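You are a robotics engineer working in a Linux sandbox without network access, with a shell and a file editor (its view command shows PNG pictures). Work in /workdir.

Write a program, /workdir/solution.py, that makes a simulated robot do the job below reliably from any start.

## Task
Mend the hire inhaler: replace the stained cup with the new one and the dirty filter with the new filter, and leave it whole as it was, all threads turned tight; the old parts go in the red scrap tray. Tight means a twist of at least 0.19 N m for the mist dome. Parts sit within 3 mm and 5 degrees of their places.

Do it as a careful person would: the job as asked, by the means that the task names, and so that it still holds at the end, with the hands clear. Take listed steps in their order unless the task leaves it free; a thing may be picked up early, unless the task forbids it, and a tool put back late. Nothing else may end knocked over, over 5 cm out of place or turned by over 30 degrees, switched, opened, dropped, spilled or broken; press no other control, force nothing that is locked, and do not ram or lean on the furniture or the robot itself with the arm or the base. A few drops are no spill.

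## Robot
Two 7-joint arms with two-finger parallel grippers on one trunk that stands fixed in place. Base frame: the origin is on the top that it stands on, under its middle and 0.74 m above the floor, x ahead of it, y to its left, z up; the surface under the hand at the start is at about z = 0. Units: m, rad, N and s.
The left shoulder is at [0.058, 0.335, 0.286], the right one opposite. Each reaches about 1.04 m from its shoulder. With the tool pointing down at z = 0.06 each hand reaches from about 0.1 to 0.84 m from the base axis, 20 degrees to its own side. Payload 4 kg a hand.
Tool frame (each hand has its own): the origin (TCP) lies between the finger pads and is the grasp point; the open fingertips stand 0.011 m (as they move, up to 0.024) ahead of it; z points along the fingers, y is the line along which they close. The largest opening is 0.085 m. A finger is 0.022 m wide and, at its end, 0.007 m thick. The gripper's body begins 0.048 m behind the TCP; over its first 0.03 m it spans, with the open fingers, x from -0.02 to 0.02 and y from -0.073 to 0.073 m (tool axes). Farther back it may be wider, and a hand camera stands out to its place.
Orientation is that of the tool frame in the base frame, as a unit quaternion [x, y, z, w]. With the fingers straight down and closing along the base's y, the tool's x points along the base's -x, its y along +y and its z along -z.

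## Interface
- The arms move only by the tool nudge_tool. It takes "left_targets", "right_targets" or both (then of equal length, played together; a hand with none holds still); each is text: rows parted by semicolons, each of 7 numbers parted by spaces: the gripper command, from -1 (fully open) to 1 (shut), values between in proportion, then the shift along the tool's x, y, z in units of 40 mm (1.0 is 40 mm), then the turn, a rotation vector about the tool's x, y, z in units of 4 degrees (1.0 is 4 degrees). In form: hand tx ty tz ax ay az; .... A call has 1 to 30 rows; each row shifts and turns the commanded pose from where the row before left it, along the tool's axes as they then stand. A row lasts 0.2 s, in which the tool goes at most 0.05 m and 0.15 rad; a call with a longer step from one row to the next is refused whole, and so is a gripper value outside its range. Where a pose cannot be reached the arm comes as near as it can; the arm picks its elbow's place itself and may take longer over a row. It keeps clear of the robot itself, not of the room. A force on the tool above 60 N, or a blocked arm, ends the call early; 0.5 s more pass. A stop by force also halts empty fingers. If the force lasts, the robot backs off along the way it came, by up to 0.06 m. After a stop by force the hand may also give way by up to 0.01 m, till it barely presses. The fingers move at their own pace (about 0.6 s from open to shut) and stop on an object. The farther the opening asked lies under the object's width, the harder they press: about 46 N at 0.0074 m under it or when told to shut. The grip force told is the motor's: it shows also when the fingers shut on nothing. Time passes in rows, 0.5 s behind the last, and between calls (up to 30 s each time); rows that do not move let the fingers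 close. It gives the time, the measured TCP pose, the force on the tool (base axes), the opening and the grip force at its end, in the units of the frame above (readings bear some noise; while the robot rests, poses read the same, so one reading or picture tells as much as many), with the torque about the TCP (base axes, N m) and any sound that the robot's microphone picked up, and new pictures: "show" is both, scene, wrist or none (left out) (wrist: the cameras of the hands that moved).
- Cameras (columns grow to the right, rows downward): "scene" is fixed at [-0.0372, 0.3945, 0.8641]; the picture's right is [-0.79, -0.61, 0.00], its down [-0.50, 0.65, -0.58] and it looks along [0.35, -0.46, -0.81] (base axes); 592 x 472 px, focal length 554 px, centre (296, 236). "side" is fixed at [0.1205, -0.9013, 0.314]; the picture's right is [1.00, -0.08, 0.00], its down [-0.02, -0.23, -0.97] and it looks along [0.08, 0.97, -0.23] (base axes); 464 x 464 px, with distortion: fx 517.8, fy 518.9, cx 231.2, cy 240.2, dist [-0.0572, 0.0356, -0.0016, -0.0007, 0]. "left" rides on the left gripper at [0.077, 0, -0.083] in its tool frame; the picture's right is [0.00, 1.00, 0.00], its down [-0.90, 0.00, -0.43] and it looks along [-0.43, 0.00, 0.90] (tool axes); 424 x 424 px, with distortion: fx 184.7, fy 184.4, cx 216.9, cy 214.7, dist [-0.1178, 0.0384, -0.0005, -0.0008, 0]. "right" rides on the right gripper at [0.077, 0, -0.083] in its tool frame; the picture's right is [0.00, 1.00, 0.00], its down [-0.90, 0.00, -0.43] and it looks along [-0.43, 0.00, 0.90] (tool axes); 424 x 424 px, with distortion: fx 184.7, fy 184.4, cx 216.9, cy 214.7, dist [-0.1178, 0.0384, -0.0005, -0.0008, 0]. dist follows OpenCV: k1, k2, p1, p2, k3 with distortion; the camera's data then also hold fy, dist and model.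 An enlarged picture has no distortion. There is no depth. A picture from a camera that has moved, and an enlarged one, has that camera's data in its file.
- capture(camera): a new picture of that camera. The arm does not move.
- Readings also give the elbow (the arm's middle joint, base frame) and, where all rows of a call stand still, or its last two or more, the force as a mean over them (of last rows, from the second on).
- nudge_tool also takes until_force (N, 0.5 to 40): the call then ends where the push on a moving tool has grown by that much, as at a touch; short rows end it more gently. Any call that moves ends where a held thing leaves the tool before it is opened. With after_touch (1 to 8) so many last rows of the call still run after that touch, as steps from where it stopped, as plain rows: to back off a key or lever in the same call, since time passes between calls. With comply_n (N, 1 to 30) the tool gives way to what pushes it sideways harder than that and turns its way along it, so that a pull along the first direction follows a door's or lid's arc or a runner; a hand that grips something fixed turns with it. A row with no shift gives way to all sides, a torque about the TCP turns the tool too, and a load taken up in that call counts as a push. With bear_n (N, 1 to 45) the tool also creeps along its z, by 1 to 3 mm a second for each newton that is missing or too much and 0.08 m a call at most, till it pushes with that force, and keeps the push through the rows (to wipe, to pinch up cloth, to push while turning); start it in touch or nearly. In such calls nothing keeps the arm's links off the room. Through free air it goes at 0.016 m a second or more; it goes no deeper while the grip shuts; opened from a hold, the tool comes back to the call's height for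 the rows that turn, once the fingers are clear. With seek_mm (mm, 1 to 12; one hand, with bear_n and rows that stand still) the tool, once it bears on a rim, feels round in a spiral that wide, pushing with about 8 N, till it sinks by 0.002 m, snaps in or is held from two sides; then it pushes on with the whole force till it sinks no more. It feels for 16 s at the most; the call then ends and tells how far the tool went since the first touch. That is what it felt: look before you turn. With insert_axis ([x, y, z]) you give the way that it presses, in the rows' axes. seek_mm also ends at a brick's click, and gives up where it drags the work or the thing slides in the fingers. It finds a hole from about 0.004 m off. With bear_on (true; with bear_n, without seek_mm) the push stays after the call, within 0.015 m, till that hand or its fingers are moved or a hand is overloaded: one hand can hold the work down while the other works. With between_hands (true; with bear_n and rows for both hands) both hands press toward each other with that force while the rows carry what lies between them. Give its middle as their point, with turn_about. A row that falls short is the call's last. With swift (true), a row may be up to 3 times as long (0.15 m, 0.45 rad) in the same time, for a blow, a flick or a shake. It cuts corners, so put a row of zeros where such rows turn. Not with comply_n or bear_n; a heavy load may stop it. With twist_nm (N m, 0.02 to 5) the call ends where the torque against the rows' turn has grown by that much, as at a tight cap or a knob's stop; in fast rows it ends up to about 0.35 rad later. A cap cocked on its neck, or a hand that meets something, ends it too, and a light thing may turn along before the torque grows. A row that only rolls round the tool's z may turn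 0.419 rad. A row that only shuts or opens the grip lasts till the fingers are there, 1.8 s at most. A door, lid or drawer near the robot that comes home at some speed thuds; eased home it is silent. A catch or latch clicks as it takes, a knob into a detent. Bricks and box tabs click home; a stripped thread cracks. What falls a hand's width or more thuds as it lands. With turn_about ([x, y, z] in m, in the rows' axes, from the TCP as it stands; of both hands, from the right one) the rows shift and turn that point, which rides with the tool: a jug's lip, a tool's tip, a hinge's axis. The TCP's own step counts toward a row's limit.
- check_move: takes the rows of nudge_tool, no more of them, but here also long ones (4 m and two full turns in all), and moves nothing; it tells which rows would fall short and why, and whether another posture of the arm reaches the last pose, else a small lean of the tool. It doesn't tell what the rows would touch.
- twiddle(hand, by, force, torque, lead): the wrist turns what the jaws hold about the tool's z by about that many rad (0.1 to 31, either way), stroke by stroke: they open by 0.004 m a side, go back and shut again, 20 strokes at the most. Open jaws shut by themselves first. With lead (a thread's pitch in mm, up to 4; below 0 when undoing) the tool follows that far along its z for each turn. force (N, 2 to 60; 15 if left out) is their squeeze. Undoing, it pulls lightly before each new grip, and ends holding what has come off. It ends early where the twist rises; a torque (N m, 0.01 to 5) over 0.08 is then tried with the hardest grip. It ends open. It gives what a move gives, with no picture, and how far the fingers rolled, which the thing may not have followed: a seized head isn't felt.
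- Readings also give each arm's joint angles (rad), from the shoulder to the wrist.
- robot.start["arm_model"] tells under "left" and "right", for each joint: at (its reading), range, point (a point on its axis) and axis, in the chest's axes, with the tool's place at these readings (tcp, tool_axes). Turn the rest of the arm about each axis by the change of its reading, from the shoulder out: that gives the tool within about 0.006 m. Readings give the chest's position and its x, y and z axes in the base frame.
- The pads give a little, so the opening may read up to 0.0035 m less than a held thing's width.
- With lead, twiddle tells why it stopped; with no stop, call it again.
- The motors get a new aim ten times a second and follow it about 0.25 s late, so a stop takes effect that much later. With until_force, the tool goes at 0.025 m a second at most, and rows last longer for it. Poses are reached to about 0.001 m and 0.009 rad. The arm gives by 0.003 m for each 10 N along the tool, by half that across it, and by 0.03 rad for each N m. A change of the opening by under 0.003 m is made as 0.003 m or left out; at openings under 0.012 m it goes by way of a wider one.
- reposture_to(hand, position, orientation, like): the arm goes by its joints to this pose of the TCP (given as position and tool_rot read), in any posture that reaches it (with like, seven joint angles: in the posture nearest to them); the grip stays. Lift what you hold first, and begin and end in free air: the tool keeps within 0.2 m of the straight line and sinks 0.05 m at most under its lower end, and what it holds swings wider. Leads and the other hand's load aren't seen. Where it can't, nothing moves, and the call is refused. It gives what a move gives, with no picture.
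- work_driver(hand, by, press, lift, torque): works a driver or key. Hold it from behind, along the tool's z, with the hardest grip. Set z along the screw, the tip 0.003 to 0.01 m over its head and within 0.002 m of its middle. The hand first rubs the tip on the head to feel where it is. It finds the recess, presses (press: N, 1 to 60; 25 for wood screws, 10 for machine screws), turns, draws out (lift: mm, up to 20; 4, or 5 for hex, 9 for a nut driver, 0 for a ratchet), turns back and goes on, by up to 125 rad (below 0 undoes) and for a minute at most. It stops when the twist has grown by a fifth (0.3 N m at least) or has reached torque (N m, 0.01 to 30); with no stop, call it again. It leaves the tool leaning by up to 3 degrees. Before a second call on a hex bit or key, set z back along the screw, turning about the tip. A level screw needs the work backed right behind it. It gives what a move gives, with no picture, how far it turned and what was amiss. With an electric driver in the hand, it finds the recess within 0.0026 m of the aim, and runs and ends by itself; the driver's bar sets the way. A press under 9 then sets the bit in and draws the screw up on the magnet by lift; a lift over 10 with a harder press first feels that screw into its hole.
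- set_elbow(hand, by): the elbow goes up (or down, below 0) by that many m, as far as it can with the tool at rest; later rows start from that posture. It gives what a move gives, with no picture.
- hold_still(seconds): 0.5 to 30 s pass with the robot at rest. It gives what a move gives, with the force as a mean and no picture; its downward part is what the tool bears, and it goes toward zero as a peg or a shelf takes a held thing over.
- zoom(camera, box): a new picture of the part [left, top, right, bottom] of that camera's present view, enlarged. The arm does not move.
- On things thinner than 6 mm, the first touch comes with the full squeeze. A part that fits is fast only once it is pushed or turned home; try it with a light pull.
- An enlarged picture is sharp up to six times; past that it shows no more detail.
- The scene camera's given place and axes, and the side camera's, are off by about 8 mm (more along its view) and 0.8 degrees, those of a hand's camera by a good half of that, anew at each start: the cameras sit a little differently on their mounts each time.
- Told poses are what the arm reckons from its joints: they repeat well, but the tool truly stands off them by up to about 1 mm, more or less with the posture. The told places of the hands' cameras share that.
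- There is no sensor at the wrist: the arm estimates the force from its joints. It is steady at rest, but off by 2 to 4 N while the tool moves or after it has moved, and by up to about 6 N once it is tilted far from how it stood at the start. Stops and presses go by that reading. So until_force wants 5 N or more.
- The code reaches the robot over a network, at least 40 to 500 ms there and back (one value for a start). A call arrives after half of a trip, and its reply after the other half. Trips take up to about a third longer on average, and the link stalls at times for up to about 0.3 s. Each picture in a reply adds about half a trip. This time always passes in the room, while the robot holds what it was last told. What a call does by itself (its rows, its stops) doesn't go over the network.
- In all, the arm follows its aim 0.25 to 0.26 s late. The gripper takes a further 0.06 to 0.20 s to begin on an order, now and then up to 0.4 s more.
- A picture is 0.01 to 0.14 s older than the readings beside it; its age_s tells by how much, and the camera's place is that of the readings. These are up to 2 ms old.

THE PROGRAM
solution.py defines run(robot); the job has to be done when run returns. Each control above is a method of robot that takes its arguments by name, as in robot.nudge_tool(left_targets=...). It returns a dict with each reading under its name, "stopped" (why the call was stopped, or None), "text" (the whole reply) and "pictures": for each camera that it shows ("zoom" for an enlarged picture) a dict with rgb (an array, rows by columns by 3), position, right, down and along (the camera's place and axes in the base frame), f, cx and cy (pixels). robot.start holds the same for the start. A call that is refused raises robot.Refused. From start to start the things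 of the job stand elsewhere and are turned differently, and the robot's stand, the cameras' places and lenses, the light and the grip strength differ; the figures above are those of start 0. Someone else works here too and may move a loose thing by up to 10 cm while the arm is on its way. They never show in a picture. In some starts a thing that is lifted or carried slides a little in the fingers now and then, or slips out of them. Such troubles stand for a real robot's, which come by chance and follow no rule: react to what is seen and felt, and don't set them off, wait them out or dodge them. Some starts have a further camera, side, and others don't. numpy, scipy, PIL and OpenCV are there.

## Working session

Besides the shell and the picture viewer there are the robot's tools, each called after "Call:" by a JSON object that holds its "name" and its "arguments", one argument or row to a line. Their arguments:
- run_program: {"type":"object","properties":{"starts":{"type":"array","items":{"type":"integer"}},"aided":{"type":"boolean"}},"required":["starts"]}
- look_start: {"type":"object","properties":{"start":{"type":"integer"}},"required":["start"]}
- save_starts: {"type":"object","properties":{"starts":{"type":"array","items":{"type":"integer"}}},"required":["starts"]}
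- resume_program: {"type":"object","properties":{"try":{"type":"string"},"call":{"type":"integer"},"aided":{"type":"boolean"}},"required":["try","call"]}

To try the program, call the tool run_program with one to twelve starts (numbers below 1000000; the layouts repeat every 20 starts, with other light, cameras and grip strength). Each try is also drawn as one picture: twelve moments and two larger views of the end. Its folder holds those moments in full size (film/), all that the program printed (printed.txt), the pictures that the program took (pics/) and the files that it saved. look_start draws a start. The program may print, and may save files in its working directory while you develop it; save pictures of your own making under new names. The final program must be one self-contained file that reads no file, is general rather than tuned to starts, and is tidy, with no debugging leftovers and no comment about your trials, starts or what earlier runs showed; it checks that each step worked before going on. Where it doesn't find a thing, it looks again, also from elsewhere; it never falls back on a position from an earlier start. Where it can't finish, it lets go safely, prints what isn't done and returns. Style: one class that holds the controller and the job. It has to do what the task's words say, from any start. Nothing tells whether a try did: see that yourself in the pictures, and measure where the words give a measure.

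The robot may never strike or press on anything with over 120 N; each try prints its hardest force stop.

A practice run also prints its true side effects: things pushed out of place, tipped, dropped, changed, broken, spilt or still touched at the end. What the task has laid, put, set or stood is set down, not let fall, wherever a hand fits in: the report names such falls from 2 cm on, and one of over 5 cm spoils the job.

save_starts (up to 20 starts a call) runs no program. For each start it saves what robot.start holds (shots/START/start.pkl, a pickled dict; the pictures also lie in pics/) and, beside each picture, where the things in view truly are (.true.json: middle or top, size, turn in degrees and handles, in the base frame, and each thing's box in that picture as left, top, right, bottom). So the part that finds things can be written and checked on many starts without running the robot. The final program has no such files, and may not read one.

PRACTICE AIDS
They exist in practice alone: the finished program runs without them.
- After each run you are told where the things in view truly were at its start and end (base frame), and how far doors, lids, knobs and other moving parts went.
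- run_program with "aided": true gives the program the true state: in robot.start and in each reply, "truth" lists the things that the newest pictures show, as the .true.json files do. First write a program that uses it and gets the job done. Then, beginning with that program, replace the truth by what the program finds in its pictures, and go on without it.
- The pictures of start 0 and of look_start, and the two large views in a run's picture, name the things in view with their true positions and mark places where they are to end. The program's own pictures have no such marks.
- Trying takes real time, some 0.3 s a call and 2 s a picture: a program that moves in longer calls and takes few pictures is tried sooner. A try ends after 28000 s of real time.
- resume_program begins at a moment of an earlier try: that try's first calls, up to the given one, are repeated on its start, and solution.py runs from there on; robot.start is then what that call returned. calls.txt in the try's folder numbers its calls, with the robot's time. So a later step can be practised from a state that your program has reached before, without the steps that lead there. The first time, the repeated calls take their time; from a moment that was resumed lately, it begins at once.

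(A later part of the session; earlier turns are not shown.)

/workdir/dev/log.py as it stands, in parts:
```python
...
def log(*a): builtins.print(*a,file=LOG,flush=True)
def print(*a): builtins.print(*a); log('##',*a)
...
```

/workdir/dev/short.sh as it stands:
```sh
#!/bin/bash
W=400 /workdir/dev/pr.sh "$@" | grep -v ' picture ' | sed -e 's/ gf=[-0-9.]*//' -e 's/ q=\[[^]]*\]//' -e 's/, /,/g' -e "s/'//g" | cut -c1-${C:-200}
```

```bash
cd /workdir && grep -E 'stand_free.*(grasp/set_jaws|release/set_jaws|set_down/lower)|FIT (exam|find)|^##' runs/024_start100/log.txt | sed -n '/DROP new cup/,$p' | head -24 | sed -e 's/ gf=[-0-9.]*//' -e 's/ q=\[[^]]*\]//' -e 's/ T=\[[^]]*\]//' -e 's/, /,/g' -e 's/install.take_for_seat.//' | cut -c1-150; echo;  grep -E 'stand_free.*(grasp/set_jaws|release/set_jaws|set_down/lower)|FIT (exam|find)|^##' runs/024_start105/log.txt | sed -n '/DROP new filter/,$p' | head -28 | sed -e 's/ gf=[-0-9.]*//' -e 's/ q=\[[^]]*\]//' -e 's/ T=\[[^]]*\]//' -e 's/, /,/g' -e 's/install.take_for_seat.//' | cut -c1-150
```

```text
## DROP new cup [0.2599 0.0045 0.1599]
## Trouble: the new cup slipped out of the fingers.
   FIT find/find new cup m=1.17 moved [0.0163 0.1033 0.0188] tilt 90 err ([-2.1,0.7,-0.1],90)
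## FOUND new cup (array([0.004,0.089,0.018]),array([-0.65,-0.76, 0.  ])) true ([0.006,0.089,0.018],90)
   FIT examine/recognise new cup m=1.10 moved [-0.1,0.4,0.0] tilt 90 err ([-1.5,-1.1,0.7],90)
344 stand_free/grasp/set_jaws t=712 r p=[0.0071 0.0914 0.031 ] y=49.2 l=15.3 F=[1.8,-0.8,0.9] o=0.0349  
352 stand_free/park/set_down/lower t=725 r p=[0.083  0.1436 0.0307] y=50.0 l=15.1 F=[3.4,-0.7,0.7] o=0.0349 {'until_force': 6} ["stopped in row 10 (ri
353 stand_free/park/set_down/lower/gives_way t=726 r p=[0.083  0.1438 0.0307] y=50.1 l=15.1 F=[3.3,-2.5,7.0] o=0.0349  
354 stand_free/park/set_down/lower/ease t=727 r p=[0.0829 0.1439 0.0307] y=50.0 l=15.0 F=[3.4,-0.6,0.7] o=0.0349  
355 stand_free/park/set_down/release/set_jaws t=729 r p=[0.0829 0.1439 0.0307] y=50.0 l=15.0 F=[3.5,-0.4,0.2] o=0.0489  
   FIT examine/recognise new cup m=1.15 moved [-0.0,-4.0,0.0] tilt 90 err ([-0.9,-1.6,0.3],90)
366 stand_free/grasp/set_jaws t=746 r p=[0.0781 0.1428 0.0304] y=50.1 l=-0.0 F=[1.3,0.5,0.2] o=0.0351  
374 stand_free/park/set_down/lower t=759 r p=[0.0802 0.1398 0.0306] y=89.8 l=0.5 F=[2.1,-1.3,0.7] o=0.0351 {'until_force': 6} ["stopped in row 10 (rig
375 stand_free/park/set_down/lower/gives_way t=760 r p=[0.0802 0.14   0.0305] y=89.8 l=0.2 F=[2.4,-3.1,6.0] o=0.0351  
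376 stand_free/park/set_down/lower/ease t=762 r p=[0.0803 0.1401 0.0306] y=89.8 l=0.3 F=[2.2,-1.1,0.1] o=0.0351  
377 stand_free/park/set_down/release/set_jaws t=763 r p=[0.0803 0.1401 0.0304] y=90.3 l=0.3 F=[2.0,0.1,0.4] o=0.0491  
   FIT examine/recognise new cup m=1.12 moved [3.4,-2.8,-0.0] tilt 90 err ([3.1,-1.4,0.2],90)
388 stand_free/grasp/set_jaws t=780 r p=[0.0777 0.1418 0.0298] y=89.8 l=-0.2 F=[1.4,1.4,0.6] o=0.0356  
396 stand_free/park/set_down/lower t=792 r p=[0.0794 0.1406 0.0295] y=89.8 l=-0.6 F=[1.0,1.3,1.0] o=0.0351 {'until_force': 6} ["stopped in row 10 (rig
397 stand_free/park/set_down/lower/gives_way t=793 r p=[0.0795 0.1409 0.0295] y=89.8 l=-0.6 F=[0.9,0.3,5.8] o=0.0351  
398 stand_free/park/set_down/lower/ease t=794 r p=[0.0803 0.1405 0.0296] y=89.8 l=-0.6 F=[1.6,1.8,1.0] o=0.0351  
399 stand_free/park/set_down/release/set_jaws t=796 r p=[0.0803 0.1404 0.0295] y=90.3 l=-0.6 F=[1.4,1.9,0.5] o=0.0491  
   FIT examine/recognise new cup m=1.08 moved [1.9,-5.5,0.0] tilt 90 err ([3.1,-1.4,0.3],90)
410 stand_free/grasp/set_jaws t=811 r p=[0.0748 0.1404 0.0301] y=89.8 l=0.2 F=[1.9,-0.1,0.2] o=0.0349  

## DROP new filter [0.2072 0.1446 0.1502]
## Trouble: the new filter slipped out of the fingers.
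   FIT find/find new filter m=1.30 moved [0.1712 0.1802 0.009 ] tilt 89 err ([-0.9,0.2,0.1],90)
## FOUND new filter (array([0.181,0.17 ,0.009]),array([ 0.71,-0.7 , 0.01])) true ([0.182,0.17,0.009],90)
   FIT examine/recognise new filter m=1.52 moved [-0.2,-0.1,-0.1] tilt 89 err ([0.5,-0.3,0.5],90)
492 stand_free/grasp/set_jaws t=823 r p=[0.1893 0.1626 0.027 ] y=135.5 l=-39.8 F=[2.4,-3.2,1.8] o=0.0133  
501 stand_free/park/set_down/lower t=839 r p=[0.1158 0.152  0.0265] y=-30.0 l=49.6 F=[3.2,-1.4,2.1] o=0.0133 {'until_force': 6} ["stopped in row 10 (r
502 stand_free/park/set_down/lower/gives_way t=840 r p=[0.1158 0.1517 0.0264] y=-29.9 l=49.9 F=[3.8,-2.7,8.0] o=0.0133  
503 stand_free/park/set_down/lower/ease t=841 r p=[0.1157 0.1517 0.0265] y=-30.1 l=49.5 F=[3.4,-1.5,2.3] o=0.0133  
504 stand_free/park/set_down/release/set_jaws t=842 r p=[0.1157 0.1517 0.0264] y=-30.1 l=49.5 F=[3.2,-1.7,1.2] o=0.0304  
   FIT examine/recognise new filter m=1.58 moved [-0.1,1.3,-0.0] tilt 0 err ([0.7,-1.8,0.0],180)
   FIT examine/recognise new filter m=1.43 moved [0.3,0.3,0.0] tilt 0 err ([0.5,-1.5,0.0],180)
   FIT examine/recognise filter cap m=1.60 moved [-0.0,-0.7,-0.0] tilt 89 err ([-0.5,-2.1,-0.4],90)
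542 put_cap_on/take_for_seat/stand_free/grasp/set_jaws t=886 r p=[ 0.5122 -0.2926  0.0309] y=26.5 l=-10.1 F=[0.8,0.3,3.6] o=0.0328  
550 put_cap_on/take_for_seat/stand_free/park/set_down/lower t=896 r p=[ 0.4772 -0.2807  0.031 ] y=10.2 l=-8.7 F=[0.3,0.2,3.0] o=0.0328 {'until_force':
551 put_cap_on/take_for_seat/stand_free/park/set_down/lower/gives_way t=897 r p=[ 0.4774 -0.2807  0.0309] y=10.2 l=-8.8 F=[-2.7,-0.9,9.3] o=0.0328  
552 put_cap_on/take_for_seat/stand_free/park/set_down/lower/ease t=898 r p=[ 0.4775 -0.2807  0.031 ] y=10.2 l=-8.7 F=[0.5,0.1,2.5] o=0.0328  
553 put_cap_on/take_for_seat/stand_free/park/set_down/release/set_jaws t=899 r p=[ 0.4775 -0.2807  0.0309] y=10.2 l=-8.7 F=[0.7,0.1,2.0] o=0.0468  
   FIT examine/recognise filter cap m=1.64 moved [-0.3,3.2,-0.0] tilt 90 err ([-1.4,-1.7,-0.0],90)
564 put_cap_on/take_for_seat/stand_free/grasp/set_jaws t=913 r p=[ 0.4796 -0.2837  0.0287] y=10.2 l=-0.0 F=[1.0,-0.8,2.5] o=0.0335  
572 put_cap_on/take_for_seat/stand_free/park/set_down/lower t=922 r p=[ 0.4802 -0.2798  0.0286] y=9.6 l=-0.0 F=[-0.1,-1.6,3.8] o=0.0335 {'until_force'
573 put_cap_on/take_for_seat/stand_free/park/set_down/lower/gives_way t=923 r p=[ 0.4801 -0.2799  0.0286] y=9.6 l=-0.0 F=[-2.1,-2.0,9.5] o=0.0335  
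574 put_cap_on/take_for_seat/stand_free/park/set_down/lower/ease t=924 r p=[ 0.4801 -0.2799  0.0286] y=9.6 l=-0.0 F=[-0.3,-1.7,3.6] o=0.0335  
575 put_cap_on/take_for_seat/stand_free/park/set_down/release/set_jaws t=925 r p=[ 0.4801 -0.2799  0.0284] y=10.2 l=-0.0 F=[-0.1,-0.8,4.1] o=0.0473  
   FIT examine/recognise filter cap m=1.64 moved [0.2,-6.7,-0.0] tilt 90 err ([-1.3,-2.0,-0.0],90)
   FIT examine/recognise filter cap m=1.64 moved [0.3,-0.3,-0.0] tilt 90 err ([-1.0,-2.3,-0.0],90)
589 put_cap_on/take_for_seat/stand_free/grasp/set_jaws t=942 r p=[ 0.4794 -0.2733  0.0289] y=9.6 l=-0.0 F=[0.3,-1.0,3.2] o=0.0335  
597 put_cap_on/take_for_seat/stand_free/park/set_down/lower t=951 r p=[ 0.4795 -0.2794  0.0288] y=9.8 l=-0.0 F=[1.0,-0.6,4.1] o=0.0335 {'until_force':
```

```bash
cd /workdir && for s in 101 106 109; do echo == $s; grep -v ' picture ' runs/024_start$s/log.txt | grep -m1 -B9 'no clear way' | sed -e 's/ gf=[-0-9.]*//' -e 's/ [FT]=\[[^]]*\]//g' -e 's/, /,/g' -e 's/install.take_for_seat.//' | cut -c1-220; done; grep -hE 'FIT find|SHARE' runs/024*/log.txt | sed -e 's/FIT find.find//' -e 's/moved .*tilt/tilt/' | tr -d '\n' | sed -e 's/    \([a-z]\)/\n\1/g' | awk '!/m=0\.[0-5]/' | cut -c1-110
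```

```text
== 101
448 scrap/find/find/look_over/overlook/travel t=789 r p=[0.1392 0.1019 0.3124] y=65.0 l=-11.4 o=0.0853 q=[0.7,0.3,-0.9,1.6,0.3,1.2,-0.6]  
   LOCATE [ 0.325   0.0665 -0.    ] -88 0.48
   LOCATE [ 0.225  -0.2007  0.    ] 122 0.51
   LOCATE [ 0.4643  0.2147 -0.    ] -93 0.34
451 scrap/find/find/walk_round/handiest/withdraw/travel t=804 r p=[ 0.4174 -0.5505  0.3413] y=-31.3 l=-0.0 o=0.0853 q=[-0.7,0.3,-0.2,1.4,0.0,1.4,-0.0]  
452 scrap/find/find/walk_round/travel t=808 l p=[0.4174 0.5495 0.3402] y=31.6 l=0.0 o=0.0853 q=[-0.5,0.3,0.0,1.4,-0.0,1.4,0.0] {'by': 0.2} ['left hand out of reach,approached as far as the arm can: row 1']
453 scrap/find/find/walk_round/travel t=811 l p=[0.4174 0.5495 0.3402] y=31.6 l=0.0 o=0.0853 q=[-0.5,0.3,0.0,1.4,-0.0,1.4,0.0] {'by': 0.2} ['left hand out of reach,approached as far as the arm can: row 1']
454 scrap/find/find/walk_round/travel t=815 l p=[0.4174 0.5495 0.3402] y=31.6 l=0.0 o=0.0853 q=[-0.5,0.3,0.0,1.4,-0.0,1.4,0.0] {'by': 0.2} ['left hand out of reach,approached as far as the arm can: row 1']
## FOUND dirty filter None true ([0.33,0.006,0.066],0)
## Trouble: the left hand finds no clear way.
== 106
409    check let_go/park/is_bare/peer/travel/in_reach ["left hand would fall short: row 18,19,20,21,22,23,24,25,26,27,28,29,30 (row 18: the arm would meet the robot's body; short by 0.017 m and 0.122 rad; another posture
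410    check let_go/park/is_bare/peer/travel/in_reach ["left hand would fall short: row 18,19,20,21,22,23,24,25,26,27,28,29,30 (row 18: the arm would meet the robot's body; short by 0.022 m and 0.175 rad; another posture
411    check let_go/park/is_bare/peer/travel/in_reach ["left hand would fall short: row 17,18,19,20,21,22,23,24,25,26,27,28,29,30 (row 17: the arm would meet the robot's body; short by 0.006 m and 0.052 rad; another post
412    check let_go/park/is_bare/peer/travel/in_reach ["left hand would fall short: row 18,19,20,21,22,23,24,25,26,27,28,29,30 (row 18: the arm would meet the robot's body; short by 0.02 m and 0.157 rad; another posture 
413    check let_go/park/is_bare/peer/travel/in_reach ["left hand would fall short: row 18,19,20,21,22,23,24,25,26,27,28,29,30 (row 18: the arm would meet the robot's body; short by 0.02 m and 0.157 rad; another posture 
414    check let_go/park/is_bare/peer/travel/in_reach ["left hand would fall short: row 18,19,20,21,22,23,24,25,26,27,28,29,30 (row 18: the arm would meet the robot's body; short by 0.026 m and 0.175 rad; another posture
415    check let_go/park/is_bare/peer/travel/in_reach ["left hand would fall short: row 17,18,19,20,21,22,23,24,25,26,27,28,29,30 (row 17: the arm would meet the robot's body; short by 0.006 m and 0.035 rad; another post
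416    check let_go/park/is_bare/peer/travel/in_reach ["left hand would fall short: row 18,19,20,21,22,23,24,25,26,27,28,29,30 (row 18: the arm would meet the robot's body; short by 0.004 m and 0.035 rad; another posture
417 let_go/park/is_bare/peer/travel t=687 l p=[ 0.2113 -0.0284  0.0514] y=-160.0 l=-45.2 o=0.0355 q=[0.7,0.9,0.0,1.8,2.4,-1.1,-0.4] {'by': 0.2} ['left hand out of reach,approached as far as the arm can: row 1']
## Trouble: the left hand finds no clear way.
== 109
308 stand_free/grasp t=496 r p=[0.2928 0.2144 0.0671] y=-175.7 l=29.9 o=0.0493 q=[1.0,1.0,-0.8,1.5,1.3,1.2,1.0]  
   FIT grasp/recognise new cup m=1.47 moved [-0.1,0.2,0.1] tilt 91 err ([-0.5,-0.3,0.4],90)
310 stand_free/grasp t=497 r p=[0.293  0.2146 0.0645] y=-175.7 l=29.8 o=0.0493 q=[1.0,1.0,-0.8,1.5,1.3,1.2,1.0]  
311 stand_free/grasp/lower t=500 r p=[0.293  0.2154 0.0321] y=-175.7 l=29.8 o=0.0493 q=[1.0,1.1,-0.8,1.5,1.4,1.2,0.9] {'until_force': 7} 
312 stand_free/grasp/set_jaws t=501 r p=[0.2931 0.2153 0.032 ] y=-175.7 l=29.8 o=0.0352 q=[1.0,1.1,-0.8,1.5,1.4,1.2,0.9]  
313 stand_free/lift/rise t=502 r p=[0.2932 0.2148 0.044 ] y=-175.7 l=29.8 o=0.0352 q=[1.0,1.1,-0.8,1.5,1.4,1.2,0.9]  
314 stand_free/park/is_bare/peer/travel t=508 r p=[0.2932 0.215  0.0442] y=-175.7 l=29.9 o=0.0352 q=[1.2,0.9,-0.3,1.5,1.0,0.9,1.0] {'by': 0.2} ['right hand out of reach,approached as far as the arm can: row 1']
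315 stand_free/park/is_bare/peer/travel t=514 r p=[0.293  0.2149 0.0438] y=-175.7 l=29.8 o=0.0352 q=[1.3,0.9,-0.1,1.5,0.9,0.8,1.1] {'by': 0.2} ['right hand out of reach,approached as far as the arm can: row 1']
316 stand_free/park/is_bare/peer/travel t=519 r p=[0.2931 0.2149 0.0438] y=-175.7 l=29.8 o=0.0352 q=[1.3,0.9,-0.1,1.5,0.9,0.8,1.1] {'by': 0.2} ['right hand out of reach,approached as far as the arm can: row 1']
## Trouble: the right hand finds no clear way.

filter cap m=1.44 tilt 0 err ([1.1, 0.0, 1.2], 0)   SHARE 0.95
new cup m=1.17 tilt 90 err ([-2.1, 0.7, -0.1], 90)   SHARE 0.93
stained cup m=1.12 tilt 89 err ([0.6, -0.4, -1.3], 90)   SHARE 0.58
filter cap m=1.54 tilt 91 err ([0.4, -0.2, -1.3], 90)   SHARE 0.96
new cup m=1.54 tilt 1 err ([-1.6, 0.0, -1.1], 0)   SHARE 0.54
dirty filter m=1.16 tilt 1 err ([-0.0, -0.7, 0.3], 0)   SHARE 0.84
new filter m=1.19 tilt 92 err ([-0.2, -0.6, -1.4], 90)   SHARE 0.82
mist dome m=0.73 tilt 27 err ([-74.5, -48.2, 19.1], 0)   SHARE 0.47
mist dome m=0.75 tilt 26 err ([-74.2, -47.9, 18.0], 0)   SHARE 0.48
mist dome m=0.74 tilt 26 err ([-74.1, -48.5, 17.5], 0)   SHARE 0.46
mist dome m=0.74 tilt 27 err ([-74.7, -48.3, 18.6], 0)   SHARE 0.47
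mist dome m=0.73 tilt 30 err ([-77.4, -42.1, 17.4], 0)   SHARE 0.43
mist dome m=1.39 tilt 105 err ([0.8, 0.1, -1.3], 106)   SHARE 0.81
stained cup m=1.55 tilt 0 err ([0.4, -0.4, -0.5], 0)   SHARE 0.25
mist dome m=1.43 tilt 106 err ([0.3, 0.3, -1.4], 107)   SHARE 0.91
stained cup m=1.76 tilt 0 err ([0.2, 0.2, -0.6], 0)   SHARE 0.27
filter cap m=1.51 tilt 89 err ([-0.8, -0.4, -1.2], 90)   SHARE 0.96
mist dome m=1.62 tilt 0 err ([-1.2, 0.0, 0.1], 0)   SHARE 0.07
mist dome m=0.71 tilt 21 err ([184.0, 58.0, -125.6], 0)   SHARE 0.44
mist dome m=1.57 tilt 2 err ([-0.7, 1.5, -0.5], 0)   SHARE 0.08
mist dome m=0.70 tilt 23 err ([180.5, 79.1, -125.3], 0)   SHARE 0.48
mist dome m=1.57 tilt 0 err ([-0.6, 0.1, 0.1], 0)   SHARE 0.07
mist dome m=0.69 tilt 23 err ([182.7, 59.3, -126.7], 0)   SHARE 0.46
mist dome m=1.65 tilt 0 err ([-1.0, 0.3, 0.0], 0)   SHARE 0.08
mist dome m=0.70 tilt 23 err ([180.2, 78.4, -126.6], 0)   SHARE 0.47
mist dome m=1.36 tilt 0 err ([-1.1, 0.4, 1.2], 0)   SHARE 0.21
stained cup m=1.39 tilt 91 err ([-0.2, 1.0, -0.9], 90)   SHARE 0.53
filter cap m=1.45 tilt 89 err ([-0.4, 1.3, -0.9], 90)   SHARE 0.94
new filter m=1.30 tilt 89 err ([-0.9, 0.2, 0.1], 90)   SHARE 0.94
stained cup m=1.21 tilt 90 err ([-0.7, -0.1, -0.6], 90)   SHARE 0.62
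filter cap m=1.60 tilt 91 err ([-0.5, -0.1, -1.2], 90)   SHARE 0.9
new cup m=1.18 tilt 91 err ([0.2, 0.0, -0.6], 90)   SHARE 0.89
new cup m=1.27 tilt 91 err ([-0.5, -0.3, -0.8], 90)   SHARE 0.91
stained cup m=0.61 tilt 90 err ([335.0, -165.5, -58.0], 35)
stained cup m=1.76 tilt 35 err ([-1.1, -0.1, -0.5], 35)   SHARE 0.44
filter cap m=1.42 tilt 179 err ([-0.8, 0.4, -1.0], 180)   SHARE 0.49
new cup m=1.40 tilt 179 err ([0.3, 0.2, -1.4], 180)   SHARE 0.93
dirty filter m=0.91 tilt 93 err ([-0.1, 0.4, -0.0], 90)   SHARE 0.79
new filter m=1.20 tilt 89 err ([-0.2, 0.5, -0.8], 90)   SHARE 0.91
new filter m=1.26 tilt 92 err ([-0.0, 0.2, -0.3], 90)   SHARE 0.91
mist dome m=1.49 tilt 0 err ([0.7, -0.6, 0.1], 0)   SHARE 0.28
filter cap m=1.70 tilt 180 err ([0.2, -0.1, -0.5], 180)   SHARE 0.56
new cup m=1.20 tilt 91 err ([0.6, -0.2, -0.4], 90)   SHARE 0.86
new cup m=1.34 tilt 179 err ([0.1, -0.5, -0.1], 180)   SHARE 0.9
mist dome m=1.44 tilt 105 err ([-0.9, -1.0, -1.1], 106)   SHARE 0.9
new cup m=1.28 tilt 179 err None   SHARE 0.93
new cup m=1.36 tilt 0 err ([-0.2, 0.9, -1.4], 0)   SHARE 0.38
mist dome m=1.45 tilt 106 err ([0.7, -0.1, -1.7], 107)   SHARE 0.89
stained cup m=1.63 tilt 53 err ([-0.5, -0.7, -0.6], 53)   SHARE 0.45
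mist dome m=0.67 tilt 23 err ([188.8, 391.4, -126.1], 106)   SHARE 0.47
mist dome m=0.70 tilt 21 err ([194.2, 370.4, -125.7], 106)   SHARE 0.36
mist dome m=0.69 tilt 23 err ([191.6, 372.8, -127.6], 106)   SHARE 0.44
```

```bash
cd /workdir && python3 - <<'E'
import re,glob,numpy as np
for f in sorted(glob.glob('runs/02[1-4]*/log.txt')):
    R=[(eval(m.group(2)),m.group(1)) for l in open(f) for m in [re.match(r'\d+ (\S+) .* q=(\[[^]]*\])',l)] if m]
    q,w=min(R,key=lambda r:r[0][5]); q2,w2=max(R,key=lambda r:abs(r[0][4]))
    print(f[5:17],q[4:6],w[-45:],'|',q2[4:6],w2[-40:])
E
```

```text
021_start29/ [0.3, 0.2] put_dome_on/take_for_seat/grasp/lower | [1.1, 1.4] take_dome_off/screw/roll
021_start41/ [-0.3, 0.3] fit/take_for_seat/grasp/lower | [-1.2, 0.5] take_cap_off
021_start43/ [-0.2, 0.1] take_cap_off/grasp/lower | [1.2, 1.5] put_dome_on/screw/roll
021_start50/ [-0.4, 0.4] take_dome_off/park/peer/travel | [1.2, 1.1] take_cap_off
022_start60/ [-1.0, 0.3] take_cap_off/lower | [1.2, 1.4] put_dome_on/screw/roll
022_start62/ [-0.3, 0.4] take_cap_off/grasp/lower | [1.2, 1.4] put_dome_on/screw/roll
022_start63/ [-0.2, 0.1] take_cap_off/grasp/lower | [1.3, 1.2] walk_round/travel
022_start64/ [-0.1, 0.5] walk_round/travel | [-1.3, 1.2] take_cap_off/grasp
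022_start65/ [-0.3, 0.4] take_cap_off/grasp/lower | [1.1, 1.1] walk_round/travel
022_start66/ [-0.8, 0.2] take_cap_off/lower | [1.2, 1.1] walk_round/travel
022_start68/ [-0.5, 0.5] scrap/peer/travel | [1.2, 1.5] put_dome_on/screw/roll
022_start71/ [0.6, 0.3] put_cap_on/take_for_seat/grasp/lower | [1.2, 1.2] walk_round/travel
022_start72/ [0.9, 0.4] walk_round/travel | [1.2, 1.4] take_dome_off/screw/roll
022_start73/ [-0.2, 0.4] take_dome_off/park/peer/travel | [1.2, 1.3] walk_round/travel
022_start75/ [-1.0, 0.3] take_cap_off/lower | [1.2, 1.4] take_dome_off/screw/roll
022_start78/ [-0.0, 0.3] walk_round/travel | [1.3, 1.3] walk_round/travel
023_start80/ [-1.1, 0.3] take_cap_off/lower | [1.2, 1.5] put_dome_on/screw/regrip/roll
023_start83/ [-0.2, 0.1] take_cap_off/grasp/lower | [1.1, 1.1] take_dome_off/grasp/lower
024_start100 [-1.1, 0.3] take_cap_off/lower | [1.1, 1.2] take_dome_off/screw/regrip
024_start101 [-0.0, 0.3] take_dome_off/park/set_down/lower | [1.2, 1.4] take_dome_off/screw/regrip
024_start102 [-0.1, 0.6] take_dome_off/screw/roll | [1.1, 1.2] take_dome_off/screw/regrip/roll
024_start103 [-0.2, 0.1] take_cap_off/grasp/lower | [1.1, 1.1] take_dome_off/grasp/lower
024_start104 [-0.3, 0.3] take_cap_off/grasp/set_jaws | [1.1, 1.3] take_dome_off/screw/regrip/roll
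024_start105 [0.5, 0.3] or_seat/stand_free/aim_at/examine/peer/travel | [1.2, 1.5] put_dome_on/screw/regrip/roll
024_start106 [2.5, -1.3] _for_seat/stand_free/park/is_bare/peer/travel | [2.5, -1.3] seat/stand_free/park/is_bare/peer/travel
024_start107 [-0.2, 0.6] take_dome_off/screw/roll | [1.2, 1.4] take_dome_off/screw/regrip/roll
024_start108 [0.0, 0.2] or_seat/stand_free/aim_at/examine/peer/travel | [1.2, 1.3] seat/stand_free/park/is_bare/peer/travel
024_start109 [-0.9, 0.3] take_cap_off/lower | [1.4, 1.2] all/take_for_seat/stand_free/grasp/lower
024_start110 [0.4, 0.4] scrap/set_down/lower | [1.3, 1.2] take_cap_off/lower
024_start111 [0.7, 0.3] _for_seat/stand_free/park/is_bare/peer/travel | [1.2, 1.3] take_dome_off/screw/regrip/lower
```

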